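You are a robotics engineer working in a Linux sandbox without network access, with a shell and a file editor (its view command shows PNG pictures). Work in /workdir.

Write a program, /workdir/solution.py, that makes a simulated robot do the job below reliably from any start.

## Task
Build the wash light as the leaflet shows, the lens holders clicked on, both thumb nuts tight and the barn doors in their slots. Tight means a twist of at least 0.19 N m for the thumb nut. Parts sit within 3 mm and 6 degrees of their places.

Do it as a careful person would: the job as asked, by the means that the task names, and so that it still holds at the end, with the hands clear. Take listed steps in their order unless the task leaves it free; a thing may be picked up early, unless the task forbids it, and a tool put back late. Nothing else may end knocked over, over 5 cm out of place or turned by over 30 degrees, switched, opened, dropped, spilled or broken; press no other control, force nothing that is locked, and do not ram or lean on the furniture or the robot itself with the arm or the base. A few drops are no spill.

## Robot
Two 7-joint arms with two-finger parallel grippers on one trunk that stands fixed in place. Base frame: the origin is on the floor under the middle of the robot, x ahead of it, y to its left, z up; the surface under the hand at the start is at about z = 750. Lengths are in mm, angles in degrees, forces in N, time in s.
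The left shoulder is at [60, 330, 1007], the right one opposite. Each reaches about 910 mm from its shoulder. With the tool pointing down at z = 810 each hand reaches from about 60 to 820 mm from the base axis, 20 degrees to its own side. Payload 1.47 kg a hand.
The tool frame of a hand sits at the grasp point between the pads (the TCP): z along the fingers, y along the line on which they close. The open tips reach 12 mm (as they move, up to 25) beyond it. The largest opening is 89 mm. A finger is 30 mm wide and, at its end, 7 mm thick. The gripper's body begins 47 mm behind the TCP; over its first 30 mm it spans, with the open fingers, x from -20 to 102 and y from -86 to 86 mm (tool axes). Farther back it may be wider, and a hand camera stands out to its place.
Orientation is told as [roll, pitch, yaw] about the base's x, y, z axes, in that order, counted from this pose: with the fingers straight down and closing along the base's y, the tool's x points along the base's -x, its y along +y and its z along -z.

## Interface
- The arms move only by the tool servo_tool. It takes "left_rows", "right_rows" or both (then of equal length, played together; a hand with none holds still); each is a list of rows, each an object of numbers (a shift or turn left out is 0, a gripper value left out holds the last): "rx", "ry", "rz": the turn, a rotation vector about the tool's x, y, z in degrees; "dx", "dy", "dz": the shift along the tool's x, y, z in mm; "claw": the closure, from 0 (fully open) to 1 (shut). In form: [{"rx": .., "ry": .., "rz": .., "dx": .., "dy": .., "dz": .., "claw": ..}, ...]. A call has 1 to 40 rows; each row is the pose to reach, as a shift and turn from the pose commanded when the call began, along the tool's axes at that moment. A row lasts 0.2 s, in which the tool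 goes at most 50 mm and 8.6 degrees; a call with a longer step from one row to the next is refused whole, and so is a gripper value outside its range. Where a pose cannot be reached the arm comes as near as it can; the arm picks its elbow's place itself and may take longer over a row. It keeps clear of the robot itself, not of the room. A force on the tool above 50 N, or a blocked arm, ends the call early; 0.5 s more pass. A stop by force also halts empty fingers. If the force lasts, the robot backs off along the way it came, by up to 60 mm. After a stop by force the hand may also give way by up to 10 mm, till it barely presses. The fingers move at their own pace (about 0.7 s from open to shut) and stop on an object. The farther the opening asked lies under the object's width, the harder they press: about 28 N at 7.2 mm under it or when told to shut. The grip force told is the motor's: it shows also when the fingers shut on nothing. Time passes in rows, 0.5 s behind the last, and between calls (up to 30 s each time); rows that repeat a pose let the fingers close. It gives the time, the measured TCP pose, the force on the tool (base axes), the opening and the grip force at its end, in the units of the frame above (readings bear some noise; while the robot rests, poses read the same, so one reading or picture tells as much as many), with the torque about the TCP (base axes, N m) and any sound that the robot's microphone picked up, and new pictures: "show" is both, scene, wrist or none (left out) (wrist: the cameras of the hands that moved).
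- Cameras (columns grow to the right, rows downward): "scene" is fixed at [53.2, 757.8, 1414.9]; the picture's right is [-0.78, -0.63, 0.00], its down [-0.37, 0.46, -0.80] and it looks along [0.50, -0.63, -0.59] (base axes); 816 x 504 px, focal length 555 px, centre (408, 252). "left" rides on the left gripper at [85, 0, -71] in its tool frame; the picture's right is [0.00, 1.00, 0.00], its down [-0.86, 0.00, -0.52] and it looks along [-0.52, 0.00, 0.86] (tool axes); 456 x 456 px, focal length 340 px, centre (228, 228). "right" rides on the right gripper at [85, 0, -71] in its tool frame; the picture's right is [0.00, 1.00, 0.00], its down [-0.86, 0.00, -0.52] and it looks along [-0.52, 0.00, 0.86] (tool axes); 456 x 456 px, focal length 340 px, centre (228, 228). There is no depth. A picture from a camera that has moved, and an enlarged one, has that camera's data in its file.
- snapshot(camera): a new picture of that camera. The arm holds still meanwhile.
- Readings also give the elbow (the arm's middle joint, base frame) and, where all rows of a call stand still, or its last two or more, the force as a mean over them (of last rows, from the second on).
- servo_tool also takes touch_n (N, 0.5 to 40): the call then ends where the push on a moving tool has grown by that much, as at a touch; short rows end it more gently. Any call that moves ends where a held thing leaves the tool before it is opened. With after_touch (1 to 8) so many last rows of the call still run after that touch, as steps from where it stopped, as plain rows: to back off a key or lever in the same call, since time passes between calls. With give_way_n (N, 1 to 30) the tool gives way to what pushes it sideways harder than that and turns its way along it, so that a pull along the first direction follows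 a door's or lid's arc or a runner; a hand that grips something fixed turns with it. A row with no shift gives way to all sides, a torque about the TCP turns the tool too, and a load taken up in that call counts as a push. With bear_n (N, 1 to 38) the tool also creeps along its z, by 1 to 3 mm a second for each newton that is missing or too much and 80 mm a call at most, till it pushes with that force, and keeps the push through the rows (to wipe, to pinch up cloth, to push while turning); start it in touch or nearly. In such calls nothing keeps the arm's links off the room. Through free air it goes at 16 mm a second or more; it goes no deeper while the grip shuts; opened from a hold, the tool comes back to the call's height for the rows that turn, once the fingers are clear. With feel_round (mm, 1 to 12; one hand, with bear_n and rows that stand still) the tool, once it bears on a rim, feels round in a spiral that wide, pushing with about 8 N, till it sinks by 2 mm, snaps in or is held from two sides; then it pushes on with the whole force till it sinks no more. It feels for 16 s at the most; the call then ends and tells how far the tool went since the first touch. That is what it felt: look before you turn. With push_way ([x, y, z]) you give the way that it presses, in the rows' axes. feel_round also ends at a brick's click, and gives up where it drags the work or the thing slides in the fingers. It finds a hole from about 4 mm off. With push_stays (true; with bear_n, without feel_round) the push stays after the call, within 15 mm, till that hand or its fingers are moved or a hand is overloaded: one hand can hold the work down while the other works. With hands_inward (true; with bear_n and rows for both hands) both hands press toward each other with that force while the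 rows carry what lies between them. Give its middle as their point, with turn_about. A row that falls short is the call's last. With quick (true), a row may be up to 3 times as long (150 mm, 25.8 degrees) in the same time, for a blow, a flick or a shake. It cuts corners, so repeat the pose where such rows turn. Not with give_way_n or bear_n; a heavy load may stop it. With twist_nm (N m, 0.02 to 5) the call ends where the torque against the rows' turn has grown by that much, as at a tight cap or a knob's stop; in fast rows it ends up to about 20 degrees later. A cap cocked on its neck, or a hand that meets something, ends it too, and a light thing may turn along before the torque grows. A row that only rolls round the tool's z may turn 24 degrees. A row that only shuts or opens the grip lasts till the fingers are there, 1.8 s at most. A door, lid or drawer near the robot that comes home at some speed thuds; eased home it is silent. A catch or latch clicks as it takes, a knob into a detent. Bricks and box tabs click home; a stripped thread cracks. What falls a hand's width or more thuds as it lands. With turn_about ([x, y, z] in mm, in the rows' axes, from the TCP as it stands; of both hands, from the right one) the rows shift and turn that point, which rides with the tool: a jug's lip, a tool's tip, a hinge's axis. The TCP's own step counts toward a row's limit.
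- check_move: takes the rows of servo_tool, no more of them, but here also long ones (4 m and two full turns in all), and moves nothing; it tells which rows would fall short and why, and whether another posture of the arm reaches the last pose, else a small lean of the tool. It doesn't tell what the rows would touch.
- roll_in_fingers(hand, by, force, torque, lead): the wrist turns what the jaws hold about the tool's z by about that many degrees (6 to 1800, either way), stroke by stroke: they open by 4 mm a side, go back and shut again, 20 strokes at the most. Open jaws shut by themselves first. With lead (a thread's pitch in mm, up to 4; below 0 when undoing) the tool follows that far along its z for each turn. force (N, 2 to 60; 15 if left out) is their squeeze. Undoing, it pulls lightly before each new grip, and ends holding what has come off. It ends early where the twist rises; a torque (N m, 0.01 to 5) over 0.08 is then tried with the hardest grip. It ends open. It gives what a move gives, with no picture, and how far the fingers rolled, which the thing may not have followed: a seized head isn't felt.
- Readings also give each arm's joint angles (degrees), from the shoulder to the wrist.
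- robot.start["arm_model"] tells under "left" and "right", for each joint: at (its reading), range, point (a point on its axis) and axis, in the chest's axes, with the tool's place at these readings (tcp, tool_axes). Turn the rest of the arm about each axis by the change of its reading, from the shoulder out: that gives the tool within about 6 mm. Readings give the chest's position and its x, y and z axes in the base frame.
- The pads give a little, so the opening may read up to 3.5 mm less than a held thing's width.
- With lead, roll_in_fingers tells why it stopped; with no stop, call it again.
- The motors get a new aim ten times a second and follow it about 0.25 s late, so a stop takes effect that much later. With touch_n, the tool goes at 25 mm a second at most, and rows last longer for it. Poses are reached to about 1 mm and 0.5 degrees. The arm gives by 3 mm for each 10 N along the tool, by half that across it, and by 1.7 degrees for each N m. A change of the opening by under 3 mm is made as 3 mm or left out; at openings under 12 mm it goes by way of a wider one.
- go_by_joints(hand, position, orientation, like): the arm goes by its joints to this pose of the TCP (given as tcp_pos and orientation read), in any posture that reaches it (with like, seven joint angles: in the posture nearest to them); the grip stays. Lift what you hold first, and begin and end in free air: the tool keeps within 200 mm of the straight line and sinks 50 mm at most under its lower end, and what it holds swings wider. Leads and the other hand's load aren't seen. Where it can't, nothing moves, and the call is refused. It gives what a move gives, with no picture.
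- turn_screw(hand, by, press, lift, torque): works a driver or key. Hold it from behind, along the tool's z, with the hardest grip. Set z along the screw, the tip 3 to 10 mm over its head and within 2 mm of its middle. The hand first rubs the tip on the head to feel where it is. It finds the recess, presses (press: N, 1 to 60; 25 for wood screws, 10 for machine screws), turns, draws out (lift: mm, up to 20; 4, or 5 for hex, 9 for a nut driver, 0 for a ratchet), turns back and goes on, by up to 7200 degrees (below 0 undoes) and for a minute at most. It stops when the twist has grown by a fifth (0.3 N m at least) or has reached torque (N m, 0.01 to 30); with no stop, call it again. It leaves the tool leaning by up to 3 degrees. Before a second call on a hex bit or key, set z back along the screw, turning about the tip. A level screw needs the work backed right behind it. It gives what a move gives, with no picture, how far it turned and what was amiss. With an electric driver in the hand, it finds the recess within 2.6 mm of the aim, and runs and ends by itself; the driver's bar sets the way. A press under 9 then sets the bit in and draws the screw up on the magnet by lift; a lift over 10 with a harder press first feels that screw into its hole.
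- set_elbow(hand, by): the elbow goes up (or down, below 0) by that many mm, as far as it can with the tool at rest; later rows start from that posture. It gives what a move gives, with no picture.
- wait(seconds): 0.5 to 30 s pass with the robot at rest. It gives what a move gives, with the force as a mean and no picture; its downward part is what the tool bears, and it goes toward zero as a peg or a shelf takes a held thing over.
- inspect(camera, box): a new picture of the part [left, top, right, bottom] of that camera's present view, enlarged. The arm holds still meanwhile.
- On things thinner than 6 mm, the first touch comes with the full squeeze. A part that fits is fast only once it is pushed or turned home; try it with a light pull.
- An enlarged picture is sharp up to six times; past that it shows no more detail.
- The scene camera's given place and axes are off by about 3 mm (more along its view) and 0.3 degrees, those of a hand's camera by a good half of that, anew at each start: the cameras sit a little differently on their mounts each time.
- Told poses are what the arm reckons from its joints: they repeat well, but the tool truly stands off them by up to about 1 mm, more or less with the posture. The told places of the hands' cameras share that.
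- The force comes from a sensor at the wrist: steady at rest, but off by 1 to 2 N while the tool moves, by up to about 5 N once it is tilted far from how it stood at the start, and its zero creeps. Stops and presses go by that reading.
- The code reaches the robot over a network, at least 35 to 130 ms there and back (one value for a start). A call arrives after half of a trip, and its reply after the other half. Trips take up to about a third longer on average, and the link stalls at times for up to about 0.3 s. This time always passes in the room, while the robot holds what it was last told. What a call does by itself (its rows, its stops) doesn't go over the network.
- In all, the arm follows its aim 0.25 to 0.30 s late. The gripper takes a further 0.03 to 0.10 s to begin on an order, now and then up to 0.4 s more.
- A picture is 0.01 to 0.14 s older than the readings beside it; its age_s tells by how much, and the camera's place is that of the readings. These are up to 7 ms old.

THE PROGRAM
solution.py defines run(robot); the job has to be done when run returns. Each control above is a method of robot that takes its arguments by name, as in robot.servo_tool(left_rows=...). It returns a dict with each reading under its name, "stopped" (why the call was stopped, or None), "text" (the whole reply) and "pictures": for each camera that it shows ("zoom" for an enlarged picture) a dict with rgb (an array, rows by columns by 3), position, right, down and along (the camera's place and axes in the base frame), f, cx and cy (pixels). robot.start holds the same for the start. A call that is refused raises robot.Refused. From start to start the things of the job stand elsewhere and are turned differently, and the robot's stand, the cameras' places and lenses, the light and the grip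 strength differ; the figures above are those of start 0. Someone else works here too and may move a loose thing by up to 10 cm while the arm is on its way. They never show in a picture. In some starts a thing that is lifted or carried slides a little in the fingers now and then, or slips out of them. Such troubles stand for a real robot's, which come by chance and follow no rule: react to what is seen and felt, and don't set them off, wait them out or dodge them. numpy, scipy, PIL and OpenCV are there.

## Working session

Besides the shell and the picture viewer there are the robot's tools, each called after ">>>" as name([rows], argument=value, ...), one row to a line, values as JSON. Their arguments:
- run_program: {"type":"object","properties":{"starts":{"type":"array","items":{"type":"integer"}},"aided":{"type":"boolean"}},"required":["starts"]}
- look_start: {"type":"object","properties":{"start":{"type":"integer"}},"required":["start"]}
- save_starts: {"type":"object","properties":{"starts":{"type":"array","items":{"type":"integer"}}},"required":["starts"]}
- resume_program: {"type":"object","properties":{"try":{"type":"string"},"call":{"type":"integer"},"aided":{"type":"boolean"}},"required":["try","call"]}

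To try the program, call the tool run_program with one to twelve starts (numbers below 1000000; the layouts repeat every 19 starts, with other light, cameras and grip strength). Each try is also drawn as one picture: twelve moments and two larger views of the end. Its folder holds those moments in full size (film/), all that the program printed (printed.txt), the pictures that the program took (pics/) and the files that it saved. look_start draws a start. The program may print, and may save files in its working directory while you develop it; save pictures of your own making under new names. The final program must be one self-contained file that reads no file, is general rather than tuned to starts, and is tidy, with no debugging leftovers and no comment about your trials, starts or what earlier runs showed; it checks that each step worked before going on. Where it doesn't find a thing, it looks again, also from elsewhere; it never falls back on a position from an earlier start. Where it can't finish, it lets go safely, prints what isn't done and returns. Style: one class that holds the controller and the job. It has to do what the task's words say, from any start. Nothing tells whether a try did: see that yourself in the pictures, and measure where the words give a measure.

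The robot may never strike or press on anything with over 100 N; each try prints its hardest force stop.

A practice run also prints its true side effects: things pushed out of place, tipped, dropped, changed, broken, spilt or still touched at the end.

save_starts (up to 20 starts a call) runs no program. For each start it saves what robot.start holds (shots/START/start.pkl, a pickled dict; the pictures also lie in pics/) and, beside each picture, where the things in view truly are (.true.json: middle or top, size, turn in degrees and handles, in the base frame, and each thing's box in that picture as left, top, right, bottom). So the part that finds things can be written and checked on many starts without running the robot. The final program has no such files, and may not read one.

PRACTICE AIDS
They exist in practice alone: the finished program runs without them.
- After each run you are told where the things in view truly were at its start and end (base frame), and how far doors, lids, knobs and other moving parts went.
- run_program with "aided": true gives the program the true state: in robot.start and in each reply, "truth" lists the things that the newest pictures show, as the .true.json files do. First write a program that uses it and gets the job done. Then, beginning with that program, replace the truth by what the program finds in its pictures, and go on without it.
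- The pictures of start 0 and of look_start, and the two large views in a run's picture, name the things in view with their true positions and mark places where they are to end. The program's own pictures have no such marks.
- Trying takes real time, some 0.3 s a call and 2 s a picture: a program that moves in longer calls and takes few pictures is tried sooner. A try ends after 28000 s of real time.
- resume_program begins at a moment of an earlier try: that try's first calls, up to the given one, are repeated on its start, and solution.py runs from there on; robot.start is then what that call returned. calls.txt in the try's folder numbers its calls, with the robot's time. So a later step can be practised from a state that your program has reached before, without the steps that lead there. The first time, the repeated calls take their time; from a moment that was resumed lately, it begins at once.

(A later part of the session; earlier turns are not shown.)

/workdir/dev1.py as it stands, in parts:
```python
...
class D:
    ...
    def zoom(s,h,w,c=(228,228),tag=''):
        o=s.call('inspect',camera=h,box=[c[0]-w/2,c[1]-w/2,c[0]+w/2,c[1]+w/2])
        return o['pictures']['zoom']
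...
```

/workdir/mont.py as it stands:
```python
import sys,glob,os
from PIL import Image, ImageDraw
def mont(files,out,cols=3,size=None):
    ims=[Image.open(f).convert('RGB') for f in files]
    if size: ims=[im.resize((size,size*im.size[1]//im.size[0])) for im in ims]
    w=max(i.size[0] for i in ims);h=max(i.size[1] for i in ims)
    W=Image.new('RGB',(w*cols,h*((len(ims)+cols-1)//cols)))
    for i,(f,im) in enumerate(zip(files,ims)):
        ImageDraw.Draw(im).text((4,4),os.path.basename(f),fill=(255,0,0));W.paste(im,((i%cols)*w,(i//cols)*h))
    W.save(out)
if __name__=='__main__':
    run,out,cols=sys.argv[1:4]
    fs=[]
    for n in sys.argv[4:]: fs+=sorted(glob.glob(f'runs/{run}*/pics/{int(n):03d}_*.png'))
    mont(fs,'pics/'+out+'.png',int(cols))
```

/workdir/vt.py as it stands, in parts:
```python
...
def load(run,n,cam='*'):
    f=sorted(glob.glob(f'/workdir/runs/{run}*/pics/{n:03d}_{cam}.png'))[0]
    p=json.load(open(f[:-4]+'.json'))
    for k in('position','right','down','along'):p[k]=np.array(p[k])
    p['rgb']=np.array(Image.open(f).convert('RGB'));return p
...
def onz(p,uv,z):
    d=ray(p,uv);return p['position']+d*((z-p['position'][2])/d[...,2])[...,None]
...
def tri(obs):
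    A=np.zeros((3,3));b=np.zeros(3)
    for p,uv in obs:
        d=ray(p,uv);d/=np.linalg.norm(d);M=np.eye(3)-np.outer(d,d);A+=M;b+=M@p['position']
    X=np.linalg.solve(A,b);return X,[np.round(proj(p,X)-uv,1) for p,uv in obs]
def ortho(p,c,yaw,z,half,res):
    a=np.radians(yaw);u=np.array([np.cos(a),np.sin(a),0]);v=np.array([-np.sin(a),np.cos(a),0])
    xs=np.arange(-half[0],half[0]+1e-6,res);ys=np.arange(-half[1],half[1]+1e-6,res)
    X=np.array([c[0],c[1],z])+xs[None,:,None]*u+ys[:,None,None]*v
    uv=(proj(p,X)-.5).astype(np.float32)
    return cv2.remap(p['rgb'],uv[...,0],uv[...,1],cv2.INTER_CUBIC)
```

>>> run_program(starts=[0], aided=true)

```text
start 0: the program ran to its end; ended at 64 s after 54 calls; force stops 0; side effects: wl plate is still touched; wl door3 is still touched; picture: runs/007_start0/film.png
truly, at the start (base frame, mm): wash light housing middle [483.0, 92.0, 800.0], turned -85.0 degrees; frosted lens middle [355.0, 81.0, 758.0], turned -22.0 degrees; frosted lens middle [397.0, -218.0, 758.0], turned 162.0 degrees; frosted lens middle [670.0, 53.0, 758.0], turned 176.0 degrees; frosted lens middle [454.0, -59.0, 758.0], turned -159.0 degrees; front cover middle [601.0, 320.0, 774.0], turned 94.0 degrees; cover spacer middle [429.0, -125.0, 765.0], turned -96.0 degrees; cover spacer middle [376.0, -158.0, 765.0], turned -136.0 degrees; long barn door middle [685.0, -186.0, 800.0], turned -68.0 degrees; long barn door middle [648.0, -202.0, 800.0], turned -68.0 degrees; short barn door middle [610.0, -217.0, 800.0], turned -68.0 degrees; short barn door middle [573.0, -232.0, 800.0], turned -68.0 degrees; lens holder middle [719.0, 335.0, 760.0], turned -72.0 degrees; lens holder middle [498.0, 466.0, 760.0], turned -122.0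 degrees; lens holder middle [394.0, 269.0, 760.0], turned 105.0 degrees; lens holder middle [383.0, 430.0, 760.0], turned -67.0 degrees
truly, at the end (base frame, mm): wash light housing middle [483.0, 92.0, 800.0], turned -85.0 degrees; frosted lens middle [397.0, -218.0, 758.0], turned 162.0 degrees; frosted lens middle [670.0, 53.0, 758.0], turned 176.0 degrees; frosted lens middle [454.0, -59.0, 758.0], turned -159.0 degrees; front cover middle [601.0, 319.0, 861.0], turned 94.0 degrees; cover spacer middle [376.0, -158.0, 765.0], turned -136.0 degrees; long barn door middle [685.0, -186.0, 800.0], turned -68.0 degrees; long barn door middle [648.0, -202.0, 800.0], turned -68.0 degrees; short barn door middle [610.0, -217.0, 800.0], turned -68.0 degrees; short barn door middle [332.0, -401.0, 966.0], turned -60.0 degrees; lens holder middle [719.0, 335.0, 760.0], turned -72.0 degrees; lens holder middle [498.0, 466.0, 760.0], turned -122.0 degrees; lens holder middle [383.0, 430.0, 760.0], turned -67.0 degrees; leaflet middle [839.0, 73.0, 883.0], turned -90.0 degrees; door holder middle [629.0, -210.0, 763.0], turned -68.0 degrees
7 grip [572.7, -232.2, 834.4] [0.0, -0.1, -68.0] F [-0.2, -0.1, 0.1] T [0.02, -0.03, 0.0] w 2.1 23.8 
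   truth [480.0, -130.0, 925.0] [92.0, 5.0, 72.0] -180.0 0 [889.0, 962.0]
{'name': 'wash light housing', 'centre': [483.0, 92.0, 800.0], 'size': [209.0, 150.0, 101.0], 'yaw': -85.0, 'tilt': 0, 'foot_top_z': [750.0, 851.0]}
{'name': 'frosted lens', 'centre': [355.0, 81.0, 758.0], 'size': [36.0, 36.0, 17.0], 'yaw': -22.0, 'tilt': 0, 'foot_top_z': [750.0, 767.0]}
{'name': 'front cover', 'centre': [601.0, 320.0, 774.0], 'size': [186.0, 130.0, 48.0], 'yaw': 94.0, 'tilt': 0, 'foot_top_z': [750.0, 798.0]}
{'name': 'cover spacer', 'centre': [429.0, -125.0, 765.0], 'size': [16.0, 16.0, 30.0], 'yaw': -96.0, 'tilt': 0, 'foot_top_z': [750.0, 780.0]}
{'name': 'long barn door', 'centre': [685.0, -186.0, 800.0], 'size': [158.0, 5.0, 72.0], 'yaw': -68.0, 'tilt': 2, 'foot_top_z': [764.0, 836.0]}
{'name': 'short barn door', 'centre': [610.0, -217.0, 800.0], 'size': [92.0, 5.0, 72.0], 'yaw': -68.0, 'tilt': 0, 'foot_top_z': [764.0, 836.0]}
{'name': 'lens holder', 'centre': [719.0, 335.0, 760.0], 'size': [36.0, 36.0, 20.0], 'yaw': -72.0, 'tilt': 0, 'foot_top_z': [750.0, 770.0]}
{'name': 'thumb nut', 'centre': [394.0, -76.0, 760.0], 'size': [26.0, 26.0, 20.0], 'yaw': -45.0, 'tilt': 0, 'foot_top_z': [750.0, 770.0]}
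43 grip [599.6, 322.6, 812.7] [0.1, 0.0, 94.0] F [-2.0, 1.7, 2.5] T [-0.04, 0.01, -0.06] w 19.9 27.8 
   truth [600.0, 319.0, 861.0] [186.0, 130.0, 48.0] 94.0 0 [837.0, 885.0]
47 w [599.7, 321.4, 900.1] [0.1, 0.0, 94.0] F [-0.1, 0.0, -2.5] T [0.0, 0.0, 0.0] w 19.9 27.6 
   truth [603.0, 321.0, 862.0] [186.0, 130.0, 48.0] -176.0 0 [837.0, 886.0]
   truth [601.0, 319.0, 861.0] [186.0, 130.0, 48.0] 94.0 0 [836.0, 886.0]
```

```bash
cd /workdir && python3 -c "
from mont import *
fs=sorted(glob.glob('runs/007*/pics/*zoom.png'));print(fs)
mont([f for f in fs if Image.open(f).size[0]==456],'pics/a.png',4,380);mont([f for f in fs if Image.open(f).size[0]!=456],'pics/b.png',2,600)"
```

```text
['runs/007_start0/pics/010_zoom.png', 'runs/007_start0/pics/011_zoom.png', 'runs/007_start0/pics/020_zoom.png', 'runs/007_start0/pics/022_zoom.png', 'runs/007_start0/pics/025_zoom.png', 'runs/007_start0/pics/031_zoom.png', 'runs/007_start0/pics/033_zoom.png', 'runs/007_start0/pics/036_zoom.png', 'runs/007_start0/pics/038_zoom.png', 'runs/007_start0/pics/040_zoom.png', 'runs/007_start0/pics/043_zoom.png', 'runs/007_start0/pics/052_zoom.png', 'runs/007_start0/pics/057_zoom.png', 'runs/007_start0/pics/061_zoom.png']
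```

View /workdir/pics/a.png

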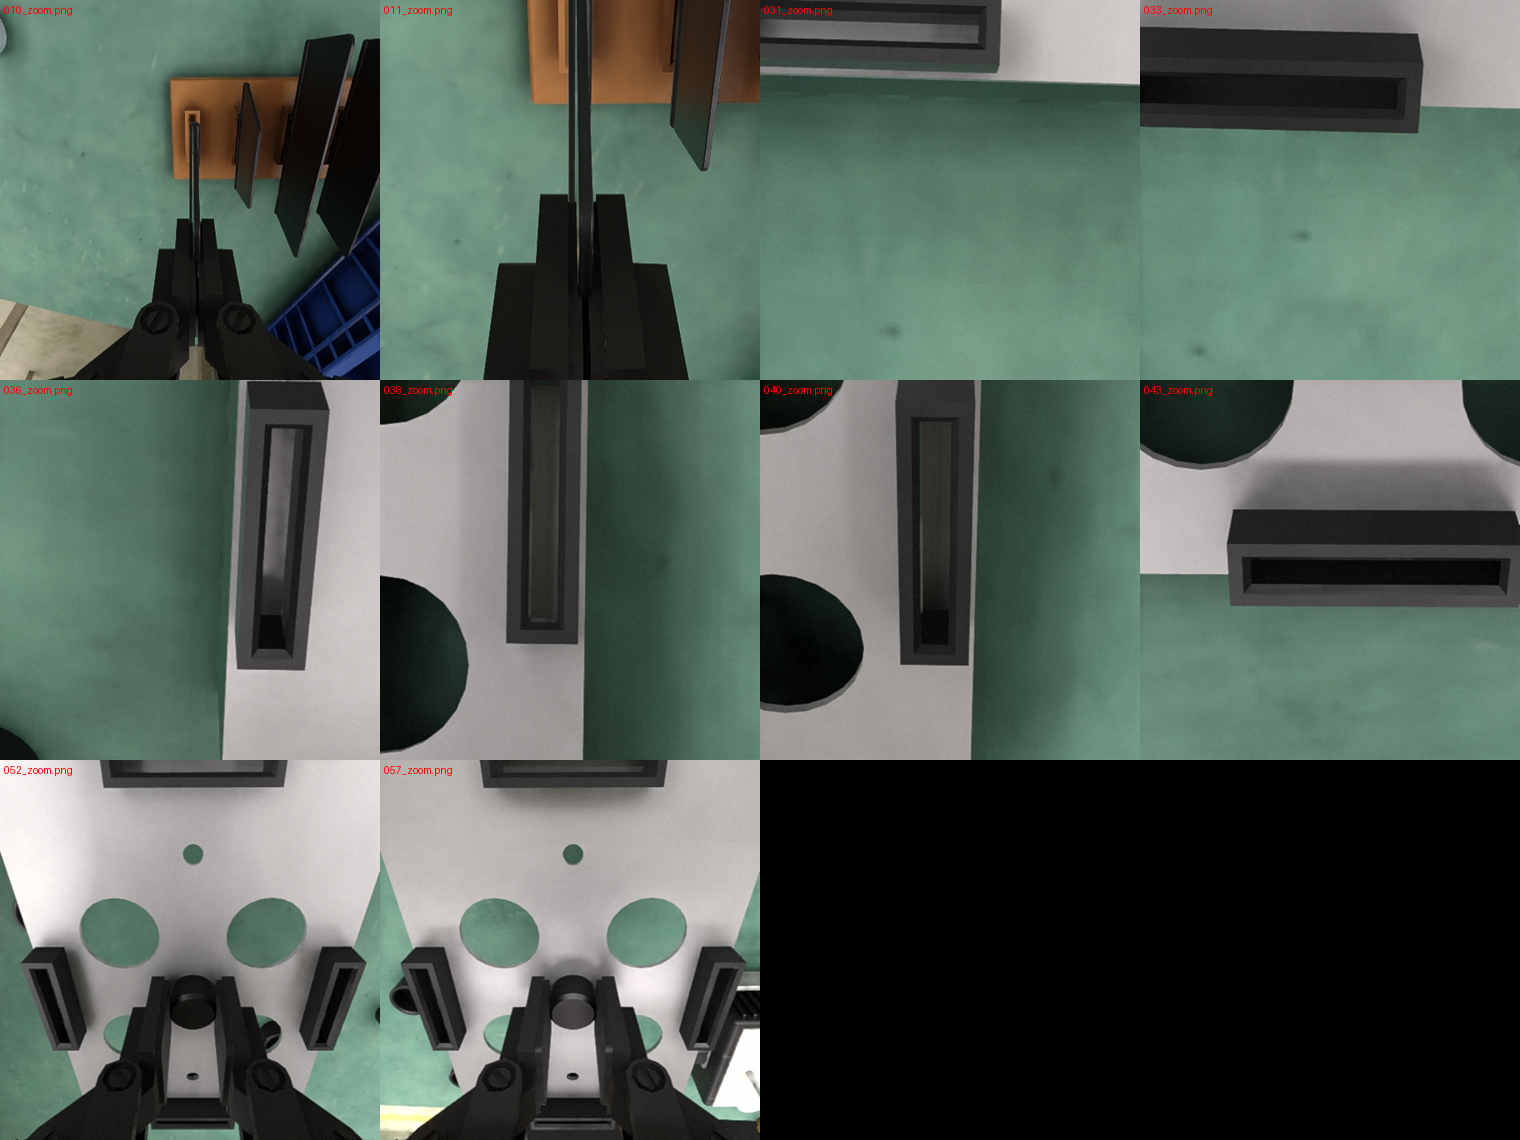

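View /workdir/pics/b.png

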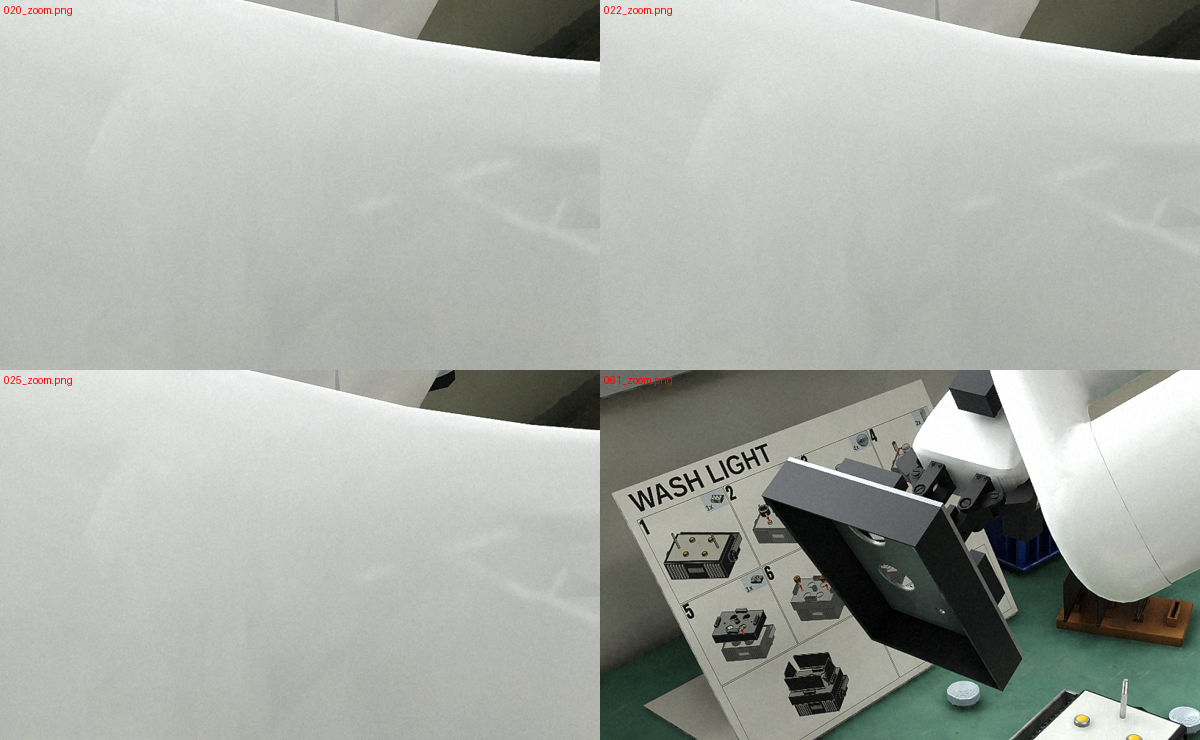

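```bash
cd /workdir && ls runs/007*/pics/*.png | xargs -n1 basename | tr '\n' ' '; cat > geo2.py <<'E'
from vt import *
from scipy.spatial.transform import Rotation as Rot
x=np.array([-1.19,.67,.27,.13,-.11,0])
def cor(p):
    q=dict(p);B=np.stack([p['right'],p['down'],p['along']],1);q['position']=p['position']+B@x[:3]
    B=B@Rot.from_rotvec(x[3:6],degrees=True).as_matrix();q['right'],q['down'],q['along']=B.T;return q
k=456/380
A=cor(load('007',38));B=cor(load('007',40));Cc=cor(load('007',43))
a=np.radians(94.0);M=np.array([[np.cos(a),np.sin(a),0],[-np.sin(a),np.cos(a),0],[0,0,1]]);c0=np.array([602.4,320.9,750])
def f(*o):
    X,r=tri([(p,np.array(uv)*k) for p,uv in o]);print(M@(X-c0),r)
f((A,(506.5-380,643-380)),(B,(900.5-760,664-380)),(Cc,(1228-1140,543.5-380)))
f((A,(578-380,644-380)),(B,(968.5-760,665-380)),(Cc,(1230-1140,605-380)))
f((A,(521-380,629-380)),(B,(913.5-760,654-380)),(Cc,(1242-1140,557-380)))
f((A,(563-380,629-380)),(B,(955-760,654-380)),(Cc,(1243.5-1140,594-380)))
for uv in [(529-380,623-380),(557-380,623-380)]:print(M@(onz(A,np.array(uv)*k,792.5)-c0))
A=cor(load('007',31));B=cor(load('007',33));Cc=cor(load('007',36))
f((A,(1000-760,65)),(B,(1418-1140,133)),(Cc,(237,668-380)))
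for uv in [(237,668),(305,670),(329,409),(248,408),(252,657),(291,658),(312,424),(265,424),(271,428),(303,428)]:print(M@(onz(Cc,(np.array(uv)-[0,380])*k,794)-c0))
T=cor(load('003',25));o=ortho(T,c0,94,784,(100,72),.2);Image.fromarray(o).save('pics/a.png')
g=o.astype(float).mean(2)
m=(g<70).astype(np.uint8);n,l,st,c=cv2.connectedComponentsWithStats(m)
for i in range(1,n):
    if st[i,4]>300:print(c[i]*.2-[100,72],st[i,2:4]*.2,2*np.sqrt(st[i,4]/np.pi)*.2)
E
python3 geo2.py; python3 mont.py 007 b 2 16 17
```

```text
000_left.png 000_right.png 000_scene.png 004_right.png 010_zoom.png 011_zoom.png 014_right.png 017_left.png 018_scene.png 020_zoom.png 022_zoom.png 025_zoom.png 029_left.png 031_zoom.png 033_zoom.png 036_zoom.png 038_zoom.png 040_zoom.png 043_zoom.png 046_left.png 052_zoom.png 053_left.png 057_zoom.png 058_left.png 061_zoom.png 063_left.png [24.13 52.11 45.18] [array([ 0.1, -0.9]), array([0.3, 0.4]), array([-0.6, -0.4])]
[24.21 63.9  45.15] [array([ 0.1, -0.1]), array([0.4, 0.6]), array([ 0.3, -0.5])]
[21.85 54.44 45.4 ] [array([-0.1, -0.3]), array([0.7, 0.6]), array([ 0.2, -0.6])]
[21.78 61.48 45.41] [array([0.8, 0.1]), array([0. , 0.9]), array([ 0.8, -0.9])]
[21.05 55.64 42.5 ]
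[20.97 60.33 42.5 ]
[91.88 24.33 44.03] [array([ 0.7, -0.1]), array([1.6, 2.9]), array([ 2.1, -2.6])]
[92.17 24.81 44.  ]
[80.19 24.99 44.  ]
[ 80.43 -23.82  44.  ]
[ 92.63 -23.73  44.  ]
[89.66 22.38 44.  ]
[82.84 22.45 44.  ]
[ 82.79 -21.35  44.  ]
[ 89.92 -21.2   44.  ]
[ 88.97 -20.57  44.  ]
[ 84.1  -20.67  44.  ]
[ -0.86 -63.88] [155.8  22.6] 45.684726788390435
[-29.03 -29.19] [31.  30.8] 30.666182151376315
[ 28.98 -29.09] [30.8 30.8] 30.65870775987283
[-88.92  -1.41] [18.6 61.4] 33.323694293043495
[88.39 -0.3 ] [17.  58.8] 32.58730903113842
[-0.   -0.03] [20.8 21. ] 20.71428798138497
[-60.15  -0.23] [6.4 6.6] 6.399014280237452
[59.95 -0.07] [6.4 6.4] 6.387064663310888
[-29.12  28.84] [30.8 30.8] 30.669503518455414
[28.89 28.89] [30.8 30.8] 30.61382308841316
[-1.05 64.55] [159.   20.2] 45.07927731207666
```

```bash
cd /workdir && python3 mont.py 007 b 2 17 14; python3 -c "
from PIL import Image
im=Image.open('pics/b.png');im.resize((im.size[0]*3//2,im.size[1]*3//2),Image.LANCZOS).save('pics/b.png')"
```

```text
(no output)
```

View /workdir/pics/b.png

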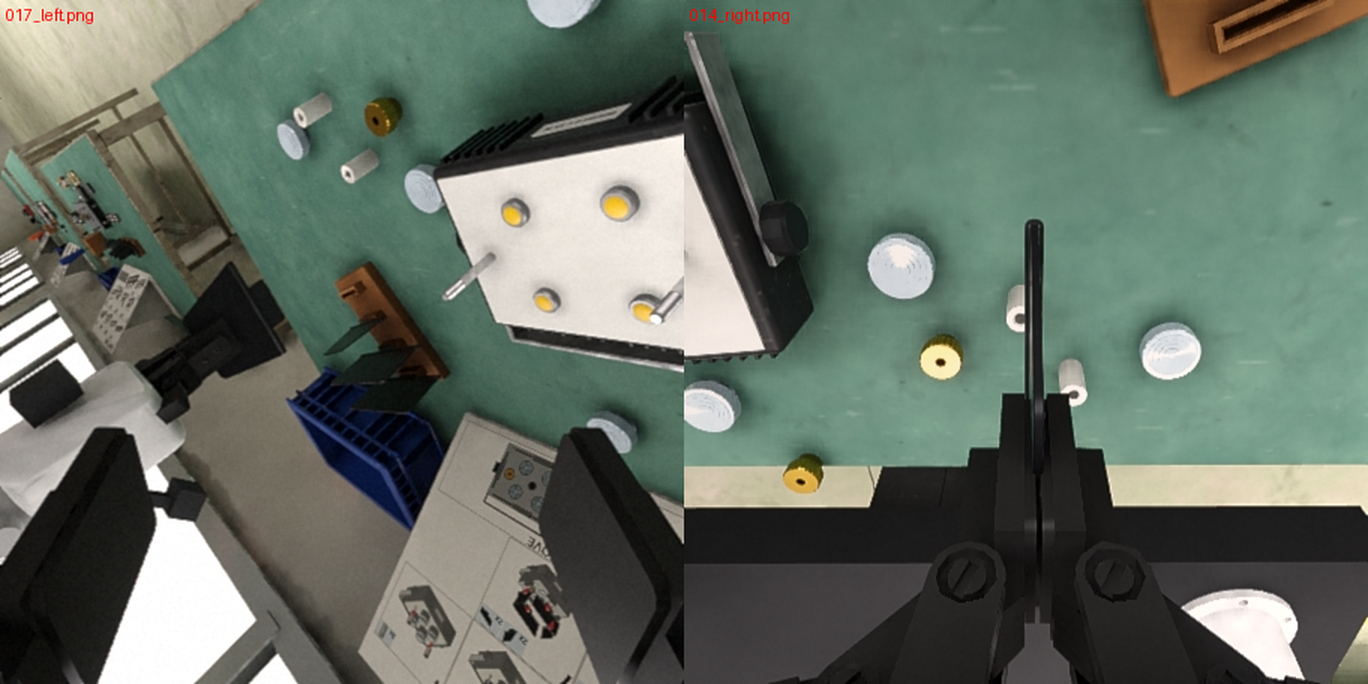

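```bash
mkdir -p /workdir/src && cd /workdir && cat > src/a_head.py <<'E'
"""Build the wash light: lens holders, lenses, spacers, cover, thumb nuts, barn doors.

Every part is found in the hand cameras' pictures and measured by fitting the outline of a
small model to the edges in them. A part in the fingers and the place it goes to are measured
in the same picture, and the last millimetres are made by touch.

Lengths are mm, angles degrees, poses 4 x 4 matrices in the base frame. A part's own frame
has its origin under the middle of its foot.
"""
import itertools
from types import SimpleNamespace

import cv2
import numpy as np
from scipy import ndimage
from scipy.spatial.transform import Rotation

E
cat > src/c_vision.py <<'E'

# ---------------------------------------------------------------- poses and pictures

def pose(xyz=(0, 0, 0), yaw=0.0, pitch=0.0, roll=0.0):
    frame = np.eye(4)
    frame[:3, :3] = Rotation.from_euler("xyz", [roll, pitch, yaw], degrees=True).as_matrix()
    frame[:3, 3] = xyz
    return frame


def inverse(frame):
    return np.linalg.inv(frame)


def apply(frame, points):
    return np.asarray(points, float) @ frame[:3, :3].T + frame[:3, 3]


def shifted(frame, xyz):
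    return pose(xyz) @ frame


def heading(frame):
    """The turn of a frame about the vertical, taken from its y axis."""
    return np.degrees(np.arctan2(-frame[0, 1], frame[1, 1]))


def slant(frame):
    return np.degrees(np.arccos(np.clip(frame[2, 2], -1, 1)))


def wrap(angle, period=360.0):
    return (angle + period / 2) % period - period / 2


def apart(a, b):
    """Level distance between two points."""
    return float(np.hypot(a[0] - b[0], a[1] - b[1]))


def project(view, points):
    """Pixel (column, row) and depth of points of the base frame."""
    local = apply(inverse(view.camera), points)
    depth = np.maximum(local[..., 2], 1e-3)
    return local[..., :2] / depth[..., None] * view.f + view.centre, depth


def sample(image, pixels, blend=cv2.INTER_LINEAR):
    grid = np.clip(pixels - 0.5, -9999, 9999).astype(np.float32)
    return cv2.remap(image, grid[..., 0], grid[..., 1], blend, borderMode=cv2.BORDER_CONSTANT)


# ---------------------------------------------------------------- fitting models to edges

def filled(model, points, margin=-0.3):
    """Which points (in the model's frame) lie in its material, grown by the margin."""
    inside = np.zeros(points.shape[:-1], bool)
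    for piece in model:
        x, y, z = points[..., 0] - piece.x, points[..., 1] - piece.y, points[..., 2]
        if piece.form == "hole":
            inside &= ~((x * x + y * y < (piece.a - margin) ** 2) & (z > piece.low - 1) & (z < piece.high + 1))
            continue
        grow = margin - piece.bevel / 2
        level = (z > piece.low - grow) & (z < piece.high + grow)
        if piece.form == "disc":
            inside |= level & (x * x + y * y < (piece.a + grow) ** 2)
        else:
            inside |= level & (abs(x) < piece.a + grow) & (abs(y) < piece.b + grow)
    return inside


def perimeter(piece, gap):
    """Points round a piece's plan, and the level normals that point out of the material."""
    if piece.form == "block":
        points, normals = [], []
        for nx, ny in ((1, 0), (0, 1), (-1, 0), (0, -1)):
            out, along = (piece.a, piece.b) if nx else (piece.b, piece.a)
            count = max(2, int(2 * along / gap))
            run = (np.arange(count) + 0.5) / count * 2 * along - along
            points.append(np.c_[nx * out - ny * run, ny * out + nx * run])
            normals.append(np.tile([nx, ny], (count, 1)))
        return np.vstack(points) + [piece.x, piece.y], np.vstack(normals).astype(float)
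    angle = np.linspace(0, 2 * np.pi, max(20, int(2 * np.pi * piece.a / gap)), endpoint=False)
    radial = np.c_[np.cos(angle), np.sin(angle)]
    return radial * piece.a + [piece.x, piece.y], -radial if piece.form == "hole" else radial


def upright_edges(piece, eye):
    """Where the walls of a piece turn away from the eye: (point, normal) in plan."""
    middle = np.array([piece.x, piece.y])
    to_eye = eye[:2] - middle
    if piece.form == "disc" and np.hypot(*to_eye) > piece.a + 3:
        base, spread = np.arctan2(to_eye[1], to_eye[0]), np.arccos(piece.a / np.hypot(*to_eye))
        normals = [np.array([np.cos(a), np.sin(a)]) for a in (base - spread, base + spread)]
        return [(middle + piece.a * n, n) for n in normals]
    if piece.form == "block":
        corners = [np.array(s) * [piece.a, piece.b] for s in itertools.product((1, -1), repeat=2)]
        return [(middle + c, np.sign(c)) for c in corners if np.prod((to_eye - c) * np.sign(c)) < 0]
    return []


def outline(model, eye, gap):
    """Points on the model's silhouette: rows of place, tangent, outward normal and tone."""
    rows = [np.zeros((0, 10))]
    for piece in (p for p in model if p.tone is not None):
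        plan, normal = perimeter(piece, gap)
        zero, bevel = np.zeros((len(plan), 1)), piece.bevel
        profile = [(bevel, piece.low, -90, -45), (0, piece.low + bevel, -45, 0),
                   (0, piece.high - bevel, 0, 45), (bevel, piece.high, 45, 90)]
        for inset, z, *slopes in profile:
            place = np.c_[plan - inset * normal, zero + z]
            faces = [np.c_[normal * np.cos(s), zero + np.sin(s)] for s in np.radians(slopes)]
            seen = [np.sum(face * (eye - place), 1) > 0 for face in faces]
            row = np.c_[place, -normal[:, 1], normal[:, 0], zero, faces[0] + faces[1], zero + piece.tone]
            rows.append(row[seen[0] != seen[1]])
        for point, out in upright_edges(piece, eye):
            for z in np.arange(piece.low + bevel + 1, piece.high - bevel - 0.9, gap):
                rows.append([[*point, z, 0, 0, 1, *out, 0, piece.tone]])
    return np.vstack(rows)


def edge_profiles(model, frame, view, blockers, reach, gap):
    """The visible outline points and, across each, how strong an edge the picture has."""
    eye = apply(inverse(frame), view.camera[:3, 3])
    rows = outline(model, eye, gap)
    pixels, depth = project(view, apply(frame, rows[:, :3]))
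    keep = (pixels > 4).all(1) & (pixels < np.array(view.rgb.shape[1::-1]) - 4).all(1)
    rows, pixels, depth = rows[keep], pixels[keep], depth[keep]
    way = eye - rows[:, :3]
    way /= np.linalg.norm(way, axis=1, keepdims=True)
    sight = rows[:, None, :3] + way[:, None] * np.arange(1, 120, 1.3)[:, None]
    hidden = filled(model, sight).any(1)
    for other, other_frame in blockers:
        hidden |= filled(other, apply(inverse(other_frame) @ frame, sight), 0.5).any(1)
    tangent = project(view, apply(frame, rows[:, :3] + 0.1 * rows[:, 3:6]))[0] - pixels
    outward = project(view, apply(frame, rows[:, :3] + 0.1 * rows[:, 6:9]))[0] - pixels
    length = np.linalg.norm(tangent, axis=1)
    keep = ~hidden & (length * depth / view.f > 0.02)
    if keep.sum() < 3:
        return None
    rows, pixels, scale = rows[keep], pixels[keep], view.f / depth[keep]
    tangent = tangent[keep] / length[keep, None]
    normal = tangent[:, ::-1] * [1, -1]
    normal *= np.where(np.sum(normal * outward[keep], 1) < 0, -1, 1)[:, None]
    span = int(2 * min(reach * np.median(scale), 70)) + 8
    across = pixels[:, None] + normal[:, None] * (np.arange(-span, span + 1) / 2)[:, None]
    colour = sum(sample(view.smooth, across + side * tangent[:, None]) for side in (-1, 0, 1)) / 3
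    slope = ndimage.gaussian_filter1d(colour, 1.3, axis=1, order=1) * 2
    strength = np.linalg.norm(slope, axis=2)
    strength[slope.sum(2) * rows[:, 9:] > 0] = 0
    strength[~((across > 2) & (across < np.array(view.rgb.shape[1::-1]) - 2)).all(2)] = 0
    contrast = strength / (2.5 + 0.03 * np.linalg.norm(colour, axis=2))
    return SimpleNamespace(points=rows[:, :3], pixels=pixels, normal=normal, scale=scale,
                           strength=strength, contrast=contrast, span=span)


def edge_peaks(found):
    """Offsets (pixels) of the edges across each outline point, and their weights."""
    before, here, after = found.strength[:, :-2], found.strength[:, 1:-1], found.strength[:, 2:]
    peak = (here > before) & (here >= after) & (found.contrast[:, 1:-1] > 1)
    fine = 0.5 * (before - after) / np.minimum(before - 2 * here + after, -1e-6)
    offset = (np.arange(1, 2 * found.span) - found.span + np.clip(fine, -0.5, 0.5)) / 2
    return offset, peak * np.minimum(found.contrast[:, 1:-1], 8)


def coarse_step(sets, spread):
    """The change of the parameters that lays the most outline points on edges."""
    rng = np.random.default_rng(0)
    best = np.zeros((1, len(spread)))
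    for width, blur, count in ((1.0, 1.6, 2500), (0.3, 0.8, 1200), (0.1, 0.4, 600)):
        tries = best[rng.integers(len(best), size=count)] + rng.normal(size=(count, len(spread))) * spread * width
        tries = np.vstack([best, tries])
        score = np.zeros(len(tries))
        for found in sets:
            merit = np.clip(found.contrast - 0.6, 0, 2.5)
            size = max(1, int(2 * blur * np.median(found.scale)))
            merit = ndimage.uniform_filter1d(ndimage.maximum_filter1d(merit, size, axis=1), size + 1, axis=1)
            some = np.arange(0, len(merit), 1 + len(merit) // 250)
            index = np.clip(np.rint(2 * tries @ found.slope[some].T).astype(int) + found.span, 0, 2 * found.span)
            score += merit[some, index].mean(1) * len(merit)
        score *= 1 - 0.01 * np.sum((tries / spread) ** 2, 1)
        best = tries[np.argsort(-score)[:12]]
    return best[0]


def fit(model, views, place, spread, blockers=(), reach=8.0, gap=1.5):
    """Fit the parameters x of place(x, view), a pose of the model, to the views.

    x is expected to be zero within spread. The result's support is the share of the visible
    outline that lies on an edge, and its error the uncertainty that is left of x.
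    """
    spread = np.array(spread, float)
    x = np.zeros(len(spread))
    result = SimpleNamespace(x=x, frame=place(x, views[0]), support=0.0, count=0, error=spread)
    for coarse, width in ((True, reach), (False, 2.5), (False, 1.5)):
        sets = []
        for view in views:
            frame = place(x, view)
            found = edge_profiles(model, frame, view, list(blockers) + view.blockers, width, gap)
            if found:
                moved = [project(view, apply(place(x + 0.01 * e, view), found.points))[0] for e in np.eye(len(x))]
                found.slope = np.stack([np.sum((m - found.pixels) * found.normal, 1) * 100 for m in moved], 1)
                found.offset, found.weight = edge_peaks(found)
                sets.append(found)
        if not sets:
            return result
        step = coarse_step(sets, spread) if coarse else np.zeros(len(x))
        for tolerance in (0.8, 0.6, 0.45, 0.35, 0.3):
            matrix, vector = np.diag(spread ** -2.0), -(x + step) / spread ** 2
            hits = []
            for found in sets:
                miss = found.offset - (found.slope @ step)[:, None]
                allowed = np.maximum(tolerance * found.scale, 2.0 * tolerance)[:, None]
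                weight = found.weight * np.exp(-0.5 * (miss / allowed) ** 2)
                chosen = np.arange(len(miss)), weight.argmax(1)
                hits.append((weight[chosen] > 0) & (abs(miss[chosen]) < 1.6 * allowed[:, 0]))
                trust = np.minimum(found.weight[chosen], 3) / 3 * np.exp(-0.5 * (miss[chosen] / allowed[:, 0]) ** 2)
                matrix = matrix + (found.slope.T * trust) @ found.slope
                vector = vector + (found.slope.T * trust) @ miss[chosen]
            step = step + np.linalg.solve(matrix, vector)
        x = x + step
    hits = np.concatenate(hits)
    return SimpleNamespace(x=x, frame=place(x, views[0]), support=float(hits.mean()), count=int(hits.sum()),
                           error=np.sqrt(np.diag(np.linalg.inv(matrix))))
E
cat > src/b0.py <<'E'

# ---------------------------------------------------------------- models of the parts

def piece(form, a, b, low, high, at, bevel, tone):
    """One solid of a model. Its tone is 1 if it is lighter than what lies behind it, -1 if
    darker, 0 if either, and None if its outline is of no use for measuring."""
    return SimpleNamespace(form=form, a=a, b=b, low=low, high=high, x=at[0], y=at[1], bevel=bevel, tone=tone)


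def disc(radius, low, high, at=(0, 0), bevel=0.0, tone=0):
    return piece("disc", radius, radius, low, high, at, bevel, tone)


def hole(radius, low, high, at=(0, 0), bevel=0.0, tone=0):
    return piece("hole", radius, radius, low, high, at, bevel, tone)


def block(half_x, half_y, low, high, at=(0, 0), bevel=0.0, tone=0):
    return piece("block", half_x, half_y, low, high, at, bevel, tone)

E
cat > off.py <<'E'
import json,glob
from PIL import Image
src=''.join(open('/workdir/src/'+f).read() for f in('a_head.py','b0.py','c_vision.py'))
exec(src)
np.set_printoptions(precision=2,suppress=True,linewidth=200)
def lv(run,n,corr=np.eye(4)):
    f=sorted(glob.glob(f'/workdir/runs/{run}*/pics/{n:03d}_*.png'))[0]
    p=json.load(open(f[:-4]+'.json'));cam=np.eye(4);cam[:3]=np.stack([p['right'],p['down'],p['along'],p['position']],1)
    rgb=np.array(Image.open(f).convert('RGB'))
    return SimpleNamespace(camera=cam@corr,f=p['f'],centre=np.array([p['cx'],p['cy']]),rgb=rgb,smooth=cv2.GaussianBlur(rgb.astype(np.float32),(0,0),.6),blockers=[])
def resid(model,frame,view,blockers=(),gap=1.5):
    f=edge_profiles(model,frame,view,list(blockers)+view.blockers,1.5,gap)
    if not f:return np.zeros((0,3)),np.zeros(0)
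    o,w=edge_peaks(f)
    w=w*np.exp(-.5*(o/(.7*f.scale[:,None]))**2);i=w.argmax(1);k=np.arange(len(i));r=o[k,i]/f.scale;r[w[k,i]<.3]=np.nan
    return f.points,r
def draw(model,frame,view,k=2,blockers=()):
    im=cv2.resize(view.rgb,None,fx=k,fy=k,interpolation=cv2.INTER_CUBIC)
    P,r=resid(model,frame,view,blockers)
    for p,e in zip(project(view,apply(frame,P))[0],r):cv2.circle(im,tuple(int(v) for v in p*k),1,(0,255,0) if abs(e)<.25 else (255,255,0) if abs(e)<.6 else (255,0,0),-1)
    return im
E
cat > geo3.py <<'E'
from off import *
import time
def M(a=80,b=55,t=1.6,s=29,r=6,z=60):return [block(a,b,56-t,56,tone=1)]+[disc(r,z,z,(i*s,j*s)) for i in(1,-1) for j in(1,-1)]
V=[lv('003',n) for n in(9,11,14,18)]
for kw in [{},dict(t=0),dict(b=54),dict(b=54,t=0)]:
    m=M(**kw)
    def place(x,v):return v.camera@inverse(pose(x[4:7],*x[7:10]))@inverse(v.camera)@pose(np.array([474,92,750])+x[:3],95.3+x[3])
    t=time.time();r=fit(m,V,place,[2,2,1,1,1.7,1.7,1.7,.17,.17,.17]);print(kw,r.x,r.support,r.count,r.error,time.time()-t)
    for v in V:
        P,e=resid(m,place(r.x,v),v)
        print('  ',np.array([np.nanmedian(e[k]) for k in(P[:,0]>79,P[:,0]<-79,P[:,1]>53,P[:,1]<-53,P[:,2]>58)]),np.nanstd(e[P[:,2]>58]).round(2))
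E
python3 geo3.py
```

```text
{} [ 0.06  0.17  2.61  0.39 -0.05 -4.66 -1.9  -0.37 -0.33 -1.28] 0.6686681222707423 1225 [0.03 0.03 0.1  0.14 0.38 0.25 0.12 0.13 0.08 0.05] 0.127166748046875
   [ 0.18 -0.09 -0.07 -0.55 -0.09] 0.54
   [ 0.58  1.36 -0.63 -0.66 -0.27] 0.48
   [ 0.1   0.17 -0.19 -0.17 -0.29] 0.59
   [-0.09  0.16  0.21  0.15 -0.05] 0.63
{'t': 0} [-0.17  0.08  1.25 -0.21 -4.21 -2.77 -0.53  0.17  0.49 -0.82] 0.7041484716157205 1290 [0.03 0.03 0.11 0.14 0.36 0.23 0.12 0.13 0.08 0.05] 0.11805963516235352
   [ 0.07 -0.08 -0.4  -0.15  0.18] 0.48
   [ 0.71  1.01 -0.61 -0.53 -0.09] 0.62
   [ 0.22 -0.05 -0.15 -0.01 -0.03] 0.63
   [-0.14  0.26  0.25  0.12  0.07] 0.67
{'b': 54} [-0.    0.08 -0.28  0.09 -1.4  -0.34  0.98 -0.1  -0.08 -0.09] 0.8662280701754386 1580 [0.02 0.02 0.09 0.13 0.33 0.19 0.1  0.12 0.07 0.04] 0.11217498779296875
   [ 0.1  -0.18 -0.18 -0.03 -0.11] 0.57
   [-0.13  0.17  0.03  0.03 -0.51] 0.32
   [ 0.13 -0.1   0.11 -0.1  -0.23] 0.63
   [ 0.01  0.07  0.02  0.03 -0.53] 0.15
{'b': 54, 't': 0} [-0.    0.11 -0.78  0.12 -1.27  1.05  1.65 -0.13 -0.1   0.21] 0.8919956140350878 1627 [0.02 0.02 0.09 0.13 0.32 0.19 0.1  0.12 0.07 0.04] 0.11990213394165039
   [ 0.05 -0.15 -0.1   0.06  0.19] 0.43
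   [-0.2   0.1   0.03  0.01 -0.24] 0.53
   [ 0.08 -0.09  0.17  0.01  0.2 ] 0.72
   [-0.04  0.01 -0.01  0.01 -0.54] 0.15
```

```bash
cd /workdir && cat > geo3.py <<'E'
from off import *
import time
def M(a=80,b=54,t=1.6,s=29,r=5.5,z=60):return [block(a,b,56-t,56,tone=1)]+[disc(r,z,z,(i*s,j*s)) for i in(1,-1) for j in(1,-1)]
V=[lv('003',n) for n in(9,11,14,18)]
def place(x,v):return v.camera@inverse(pose(x[4:7],*x[7:10]))@inverse(v.camera)@pose(np.array([474,92,750])+x[:3],95.3+x[3])
for t in (0,1,1.6):
  for z in (60,60.5,61):
    m=M(t=t,z=z)
    r=fit(m,V,place,[2,2,1,1,1.7,1.7,1.7,.17,.17,.17]);E=[resid(m,place(r.x,v),v) for v in V];P=np.vstack([e[0] for e in E]);e=np.concatenate([e[1] for e in E])
    print(t,z,r.x,round(r.support,3),np.array([np.nanmedian(e[k]) for k in(abs(P[:,0])>79,abs(P[:,1])>53,P[:,2]>58)]),np.nanmean(abs(e[P[:,2]>58])).round(3),np.nanmean(abs(e[P[:,2]<58])).round(3))
m=M(t=1.6,z=60.5);r=fit(m,V,place,[2,2,1,1,1.7,1.7,1.7,.17,.17,.17]);corr=pose(r.x[4:7],*r.x[7:10])
ims=[draw(m,place(r.x,V[1]),V[1],1)]
def COV(t=2,h=45,r=15.5):
    return [block(93,65,0,34-t,tone=None),block(93,65,34-t,34,tone=1)]+[hole(r,34-t,34,(i*29,j*29),tone=1) for i in(1,-1) for j in(1,-1)]+[hole(3.3,34-t,34,(i*60,0),tone=1) for i in(1,-1)]+[disc(10,34,48,bevel=.8,tone=-1)]+[block(24,6,34,h,(0,j*58),tone=-1) for j in(1,-1)]+[block(6,24,34,h,(i*86,0),tone=-1) for i in(1,-1)]
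V=[lv('003',n,corr) for n in(20,22,25)]
def pl(x,v):return pose(np.array([602,321,750])+x[:3],94+x[3])
for t in (2,3):
  for h in (44,45,46):
    m=COV(t,h)[1:];r=fit(m,V,pl,[2,2,1,1]);E=[resid(m,pl(r.x,v),v) for v in V];P=np.vstack([e[0] for e in E]);e=np.concatenate([e[1] for e in E])
    G=[(abs(P[:,0])>92.9),(abs(P[:,1])>64.9),(np.hypot(abs(P[:,0])-29,abs(P[:,1])-29)<16)&(P[:,2]>33),(np.hypot(abs(P[:,0])-29,abs(P[:,1])-29)<16)&(P[:,2]<33),np.hypot(abs(P[:,0])-60,P[:,1])<4,np.hypot(P[:,0],P[:,1])<11,P[:,2]==h]
    print(t,h,r.x,round(r.support,3),np.array([np.nanmedian(e[k]) for k in G]),np.nanmean(abs(e)).round(3))
m=COV(2,45)[1:];r=fit(m,V,pl,[2,2,1,1])
ims+=[draw(m,pl(r.x,v),v,1) for v in V[:2]]
Image.fromarray(np.hstack(ims)).save('pics/a.png')
E
python3 geo3.py
```

```text
0 60 [-0.01  0.13 -0.73  0.14 -1.16  0.82  1.66 -0.15 -0.12  0.17] 0.928 [-0.03  0.   -0.03] 0.373 0.088
0 60.5 [-0.    0.13 -0.71  0.14 -1.14  0.79  1.65 -0.16 -0.12  0.16] 0.967 [-0.03  0.   -0.09] 0.235 0.089
0 61 [ 0.    0.12 -0.76  0.14 -1.15  0.81  1.66 -0.16 -0.12  0.17] 0.988 [-0.02  0.01 -0.11] 0.158 0.088
1 60 [-0.01  0.12 -0.36  0.14 -1.21 -0.14  1.21 -0.16 -0.11 -0.04] 0.961 [-0.02 -0.   -0.09] 0.271 0.092
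1 60.5 [-0.    0.11 -0.4   0.14 -1.2  -0.05  1.23 -0.16 -0.11 -0.02] 0.987 [-0.01  0.   -0.09] 0.16 0.091
1 61 [-0.    0.11 -0.48  0.13 -1.21  0.05  1.27 -0.14 -0.11  0.  ] 0.994 [ 0.01  0.01 -0.11] 0.146 0.092
1.6 60 [-0.01  0.11 -0.17  0.14 -1.25 -0.64  0.96 -0.15 -0.1  -0.15] 0.972 [-0.01 -0.   -0.07] 0.224 0.1
1.6 60.5 [-0.01  0.1  -0.23  0.13 -1.24 -0.51  1.   -0.15 -0.1  -0.12] 0.989 [-0.    0.   -0.09] 0.146 0.098
1.6 61 [-0.01  0.1  -0.32  0.12 -1.25 -0.39  1.05 -0.14 -0.1  -0.1 ] 0.994 [ 0.02  0.01 -0.11] 0.161 0.101
2 44 [ 0.45 -0.11  0.45  0.25] 0.843 [-0.16 -0.02 -0.01 -0.12 -0.12 -0.28  0.21] 0.266
2 45 [ 0.45 -0.14  0.32  0.24] 0.875 [-0.11  0.01  0.01 -0.13 -0.12 -0.25  0.  ] 0.247
2 46 [ 0.44 -0.14  0.1   0.24] 0.851 [-0.04  0.05  0.05 -0.17 -0.11 -0.24 -0.23] 0.257
3 44 [ 0.46 -0.09  0.51  0.24] 0.816 [-0.17 -0.05 -0.02 -0.28 -0.2  -0.27  0.21] 0.293
3 45 [ 0.45 -0.11  0.37  0.24] 0.853 [-0.15 -0.02  0.   -0.29 -0.17 -0.26 -0.01] 0.272
3 46 [ 0.44 -0.11  0.16  0.23] 0.825 [-0.11  0.03  0.03 -0.34 -0.14 -0.24 -0.25] 0.28
```

```bash
cd /workdir && cat > geo4.py <<'E'
from off import *
corr=pose([-1.2,-.05,1.23],-.16,-.11,0)
def COV(t=2,h=45,r=15.45):
    return [block(93,65,34-t,34,tone=1)]+[hole(r,34-t,34,(i*29,j*29),tone=1) for i in(1,-1) for j in(1,-1)]+[hole(3.25,34-t,34,(i*60,0),tone=1) for i in(1,-1)]+[disc(10,34,48,bevel=.8,tone=-1)]+[block(24,6,34,h,(0,j*58),tone=-1) for j in(1,-1)]+[block(6,24,34,h,(i*86,0),tone=-1) for i in(1,-1)]
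def pl(x,v):return pose(np.array([602,321,750])+x[:3],94+x[3])
for n in (20,22,25):
  v=lv('003',n,corr)
  for t in (1.5,2,):
    h=45;m=COV(t,h);r=fit(m,[v],pl,[2,2,1,1]);P,e=resid(m,pl(r.x,v),v)
    G=[(abs(P[:,0])>92.9),(abs(P[:,1])>64.9),(np.hypot(abs(P[:,0])-29,abs(P[:,1])-29)<16)&(P[:,2]>33),(np.hypot(abs(P[:,0])-29,abs(P[:,1])-29)<16)&(P[:,2]<33),np.hypot(abs(P[:,0])-60,P[:,1])<4,np.hypot(P[:,0],P[:,1])<11,P[:,2]==h]
    print(t,h,r.x,round(r.support,3),np.array([np.nanmedian(e[k]) for k in G]),np.nanmean(abs(e)).round(3))
ims=[]
def part(name,m,ns,c,corr):
    print(name)
    for n in ns:
        v=lv('003',n,corr);pl=lambda x,v:pose(np.array([*c,750])+x)
        r=fit(m,[v],pl,[3,3,1.5],gap=.8);P,e=resid(m,r.frame,v,gap=.8)
        key=np.round(np.c_[np.hypot(P[:,0],P[:,1]),P[:,2]],1);u,cn=np.unique(key,axis=0,return_counts=True)
        print('  ',r.frame[:3,3],round(r.support,2),r.error,[(tuple(map(float,k)),round(float(np.nanmedian(e[(key==k).all(1)])),2)) for k in u[cn>4]])
        ims.append(cv2.resize(draw(m,r.frame,v,1),(300,300),interpolation=cv2.INTER_AREA))
part('holder',[disc(18,0,20,bevel=.5,tone=-1),hole(14.2,4,20,bevel=1.2,tone=None),hole(8.4,0,4,tone=None)],(27,29),(394,269),corr)
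part('lens',[disc(13.8,0,6),disc(18,6,16,bevel=.6)],(33,35,38),(397,-218),np.eye(4))
part('spacer',[disc(8,0,30,bevel=.5),hole(3.4,0,30,bevel=1,tone=1)],(40,42,45),(376,-158),np.eye(4))
part('nut',[disc(9,0,8),disc(12.6,8,20,bevel=.8),hole(3.3,0,20,tone=1)],(47,49,52),(394,-76),np.eye(4))
ims.append(ims[0]*0)
Image.fromarray(np.vstack([np.hstack(ims[i:i+4]) for i in(0,4,8)])).save('pics/a.png')
E
python3 geo4.py 2>&1 | grep -v -i warn
```

```text
1.5 45 [0.47 0.18 0.42 0.33] 0.826 [-0.08  0.01 -0.04 -0.37 -0.12 -0.26  0.04] 0.215
2 45 [0.53 0.2  0.34 0.34] 0.791 [-0.06 -0.02 -0.05 -0.57 -0.12 -0.25  0.06] 0.244
1.5 45 [ 0.23 -0.09 -0.46  0.27] 0.931 [-0.01 -0.   -0.05 -0.09 -0.13 -0.26  0.07] 0.15
2 45 [ 0.23 -0.06 -0.48  0.27] 0.921 [-0.08  0.01 -0.07 -0.22 -0.15 -0.25  0.06] 0.161
1.5 45 [ 0.52 -0.3  -0.04  0.24] 0.979 [-0.09  0.02 -0.01 -0.03 -0.07 -0.21  0.01] 0.068
2 45 [ 0.52 -0.3  -0.01  0.24] 0.979 [-0.1   0.01 -0.02 -0.1  -0.08 -0.21  0.01] 0.078
holder
   [395.09 269.63 749.29] 1.0 [0.01 0.01 0.09] [((18.0, 19.5), -0.0)]
   [394.99 269.95 748.84] 0.99 [0.01 0.04 0.07] [((18.0, 0.5), 0.02), ((18.0, 19.5), 0.02)]
lens
   [ 399.07 -215.98  751.28] 1.0 [0.01 0.01 0.09] [((18.0, 15.4), -0.01)]
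   [ 399.53 -216.11  750.95] 1.0 [0.04 0.02 0.08] [((18.0, 6.6), -0.01), ((18.0, 15.4), 0.01)]
   [ 401.13 -216.96  750.58] 0.91 [0.14 0.05 0.08] [((13.8, 0.0), 0.03), ((17.4, 6.0), -0.09), ((17.4, 16.0), -0.04), ((18.0, 6.6), 0.11), ((18.0, 15.4), 0.01)]
spacer
   [ 377.87 -156.15  750.98] 1.0 [0.01 0.02 0.27] [((3.4, 1.0), -0.02), ((8.0, 29.5), -0.0)]
   [ 377.8  -156.07  750.77] 1.0 [0.09 0.03 0.15] [((3.4, 29.0), -0.05), ((8.0, 0.5), -0.06), ((8.0, 29.5), -0.01)]
   [ 378.72 -156.63  749.99] 0.85 [0.21 0.07 0.12] [((4.4, 30.0), -0.08), ((7.5, 0.0), -0.08), ((7.5, 30.0), -0.01), ((8.0, 0.5), 0.01), ((8.0, 29.5), 0.04)]
nut
   [395.81 -74.92 742.72] 0.98 [0.01 0.01 0.16] [((3.3, 0.0), -0.32), ((3.3, 20.0), -0.29), ((12.6, 19.2), -0.01)]
   [397.67 -75.52 748.05] 0.95 [0.07 0.04 0.13] [((3.3, 20.0), -0.22), ((9.0, 0.0), 0.06), ((12.6, 8.8), 0.0), ((12.6, 19.2), 0.02)]
   [397.83 -75.6  750.44] 0.88 [0.2  0.08 0.11] [((3.3, 20.0), -0.23), ((9.0, 0.0), 0.06), ((11.8, 8.0), -0.62), ((11.8, 20.0), -0.01), ((12.6, 8.8), -0.12), ((12.6, 19.2), -0.22)]
```

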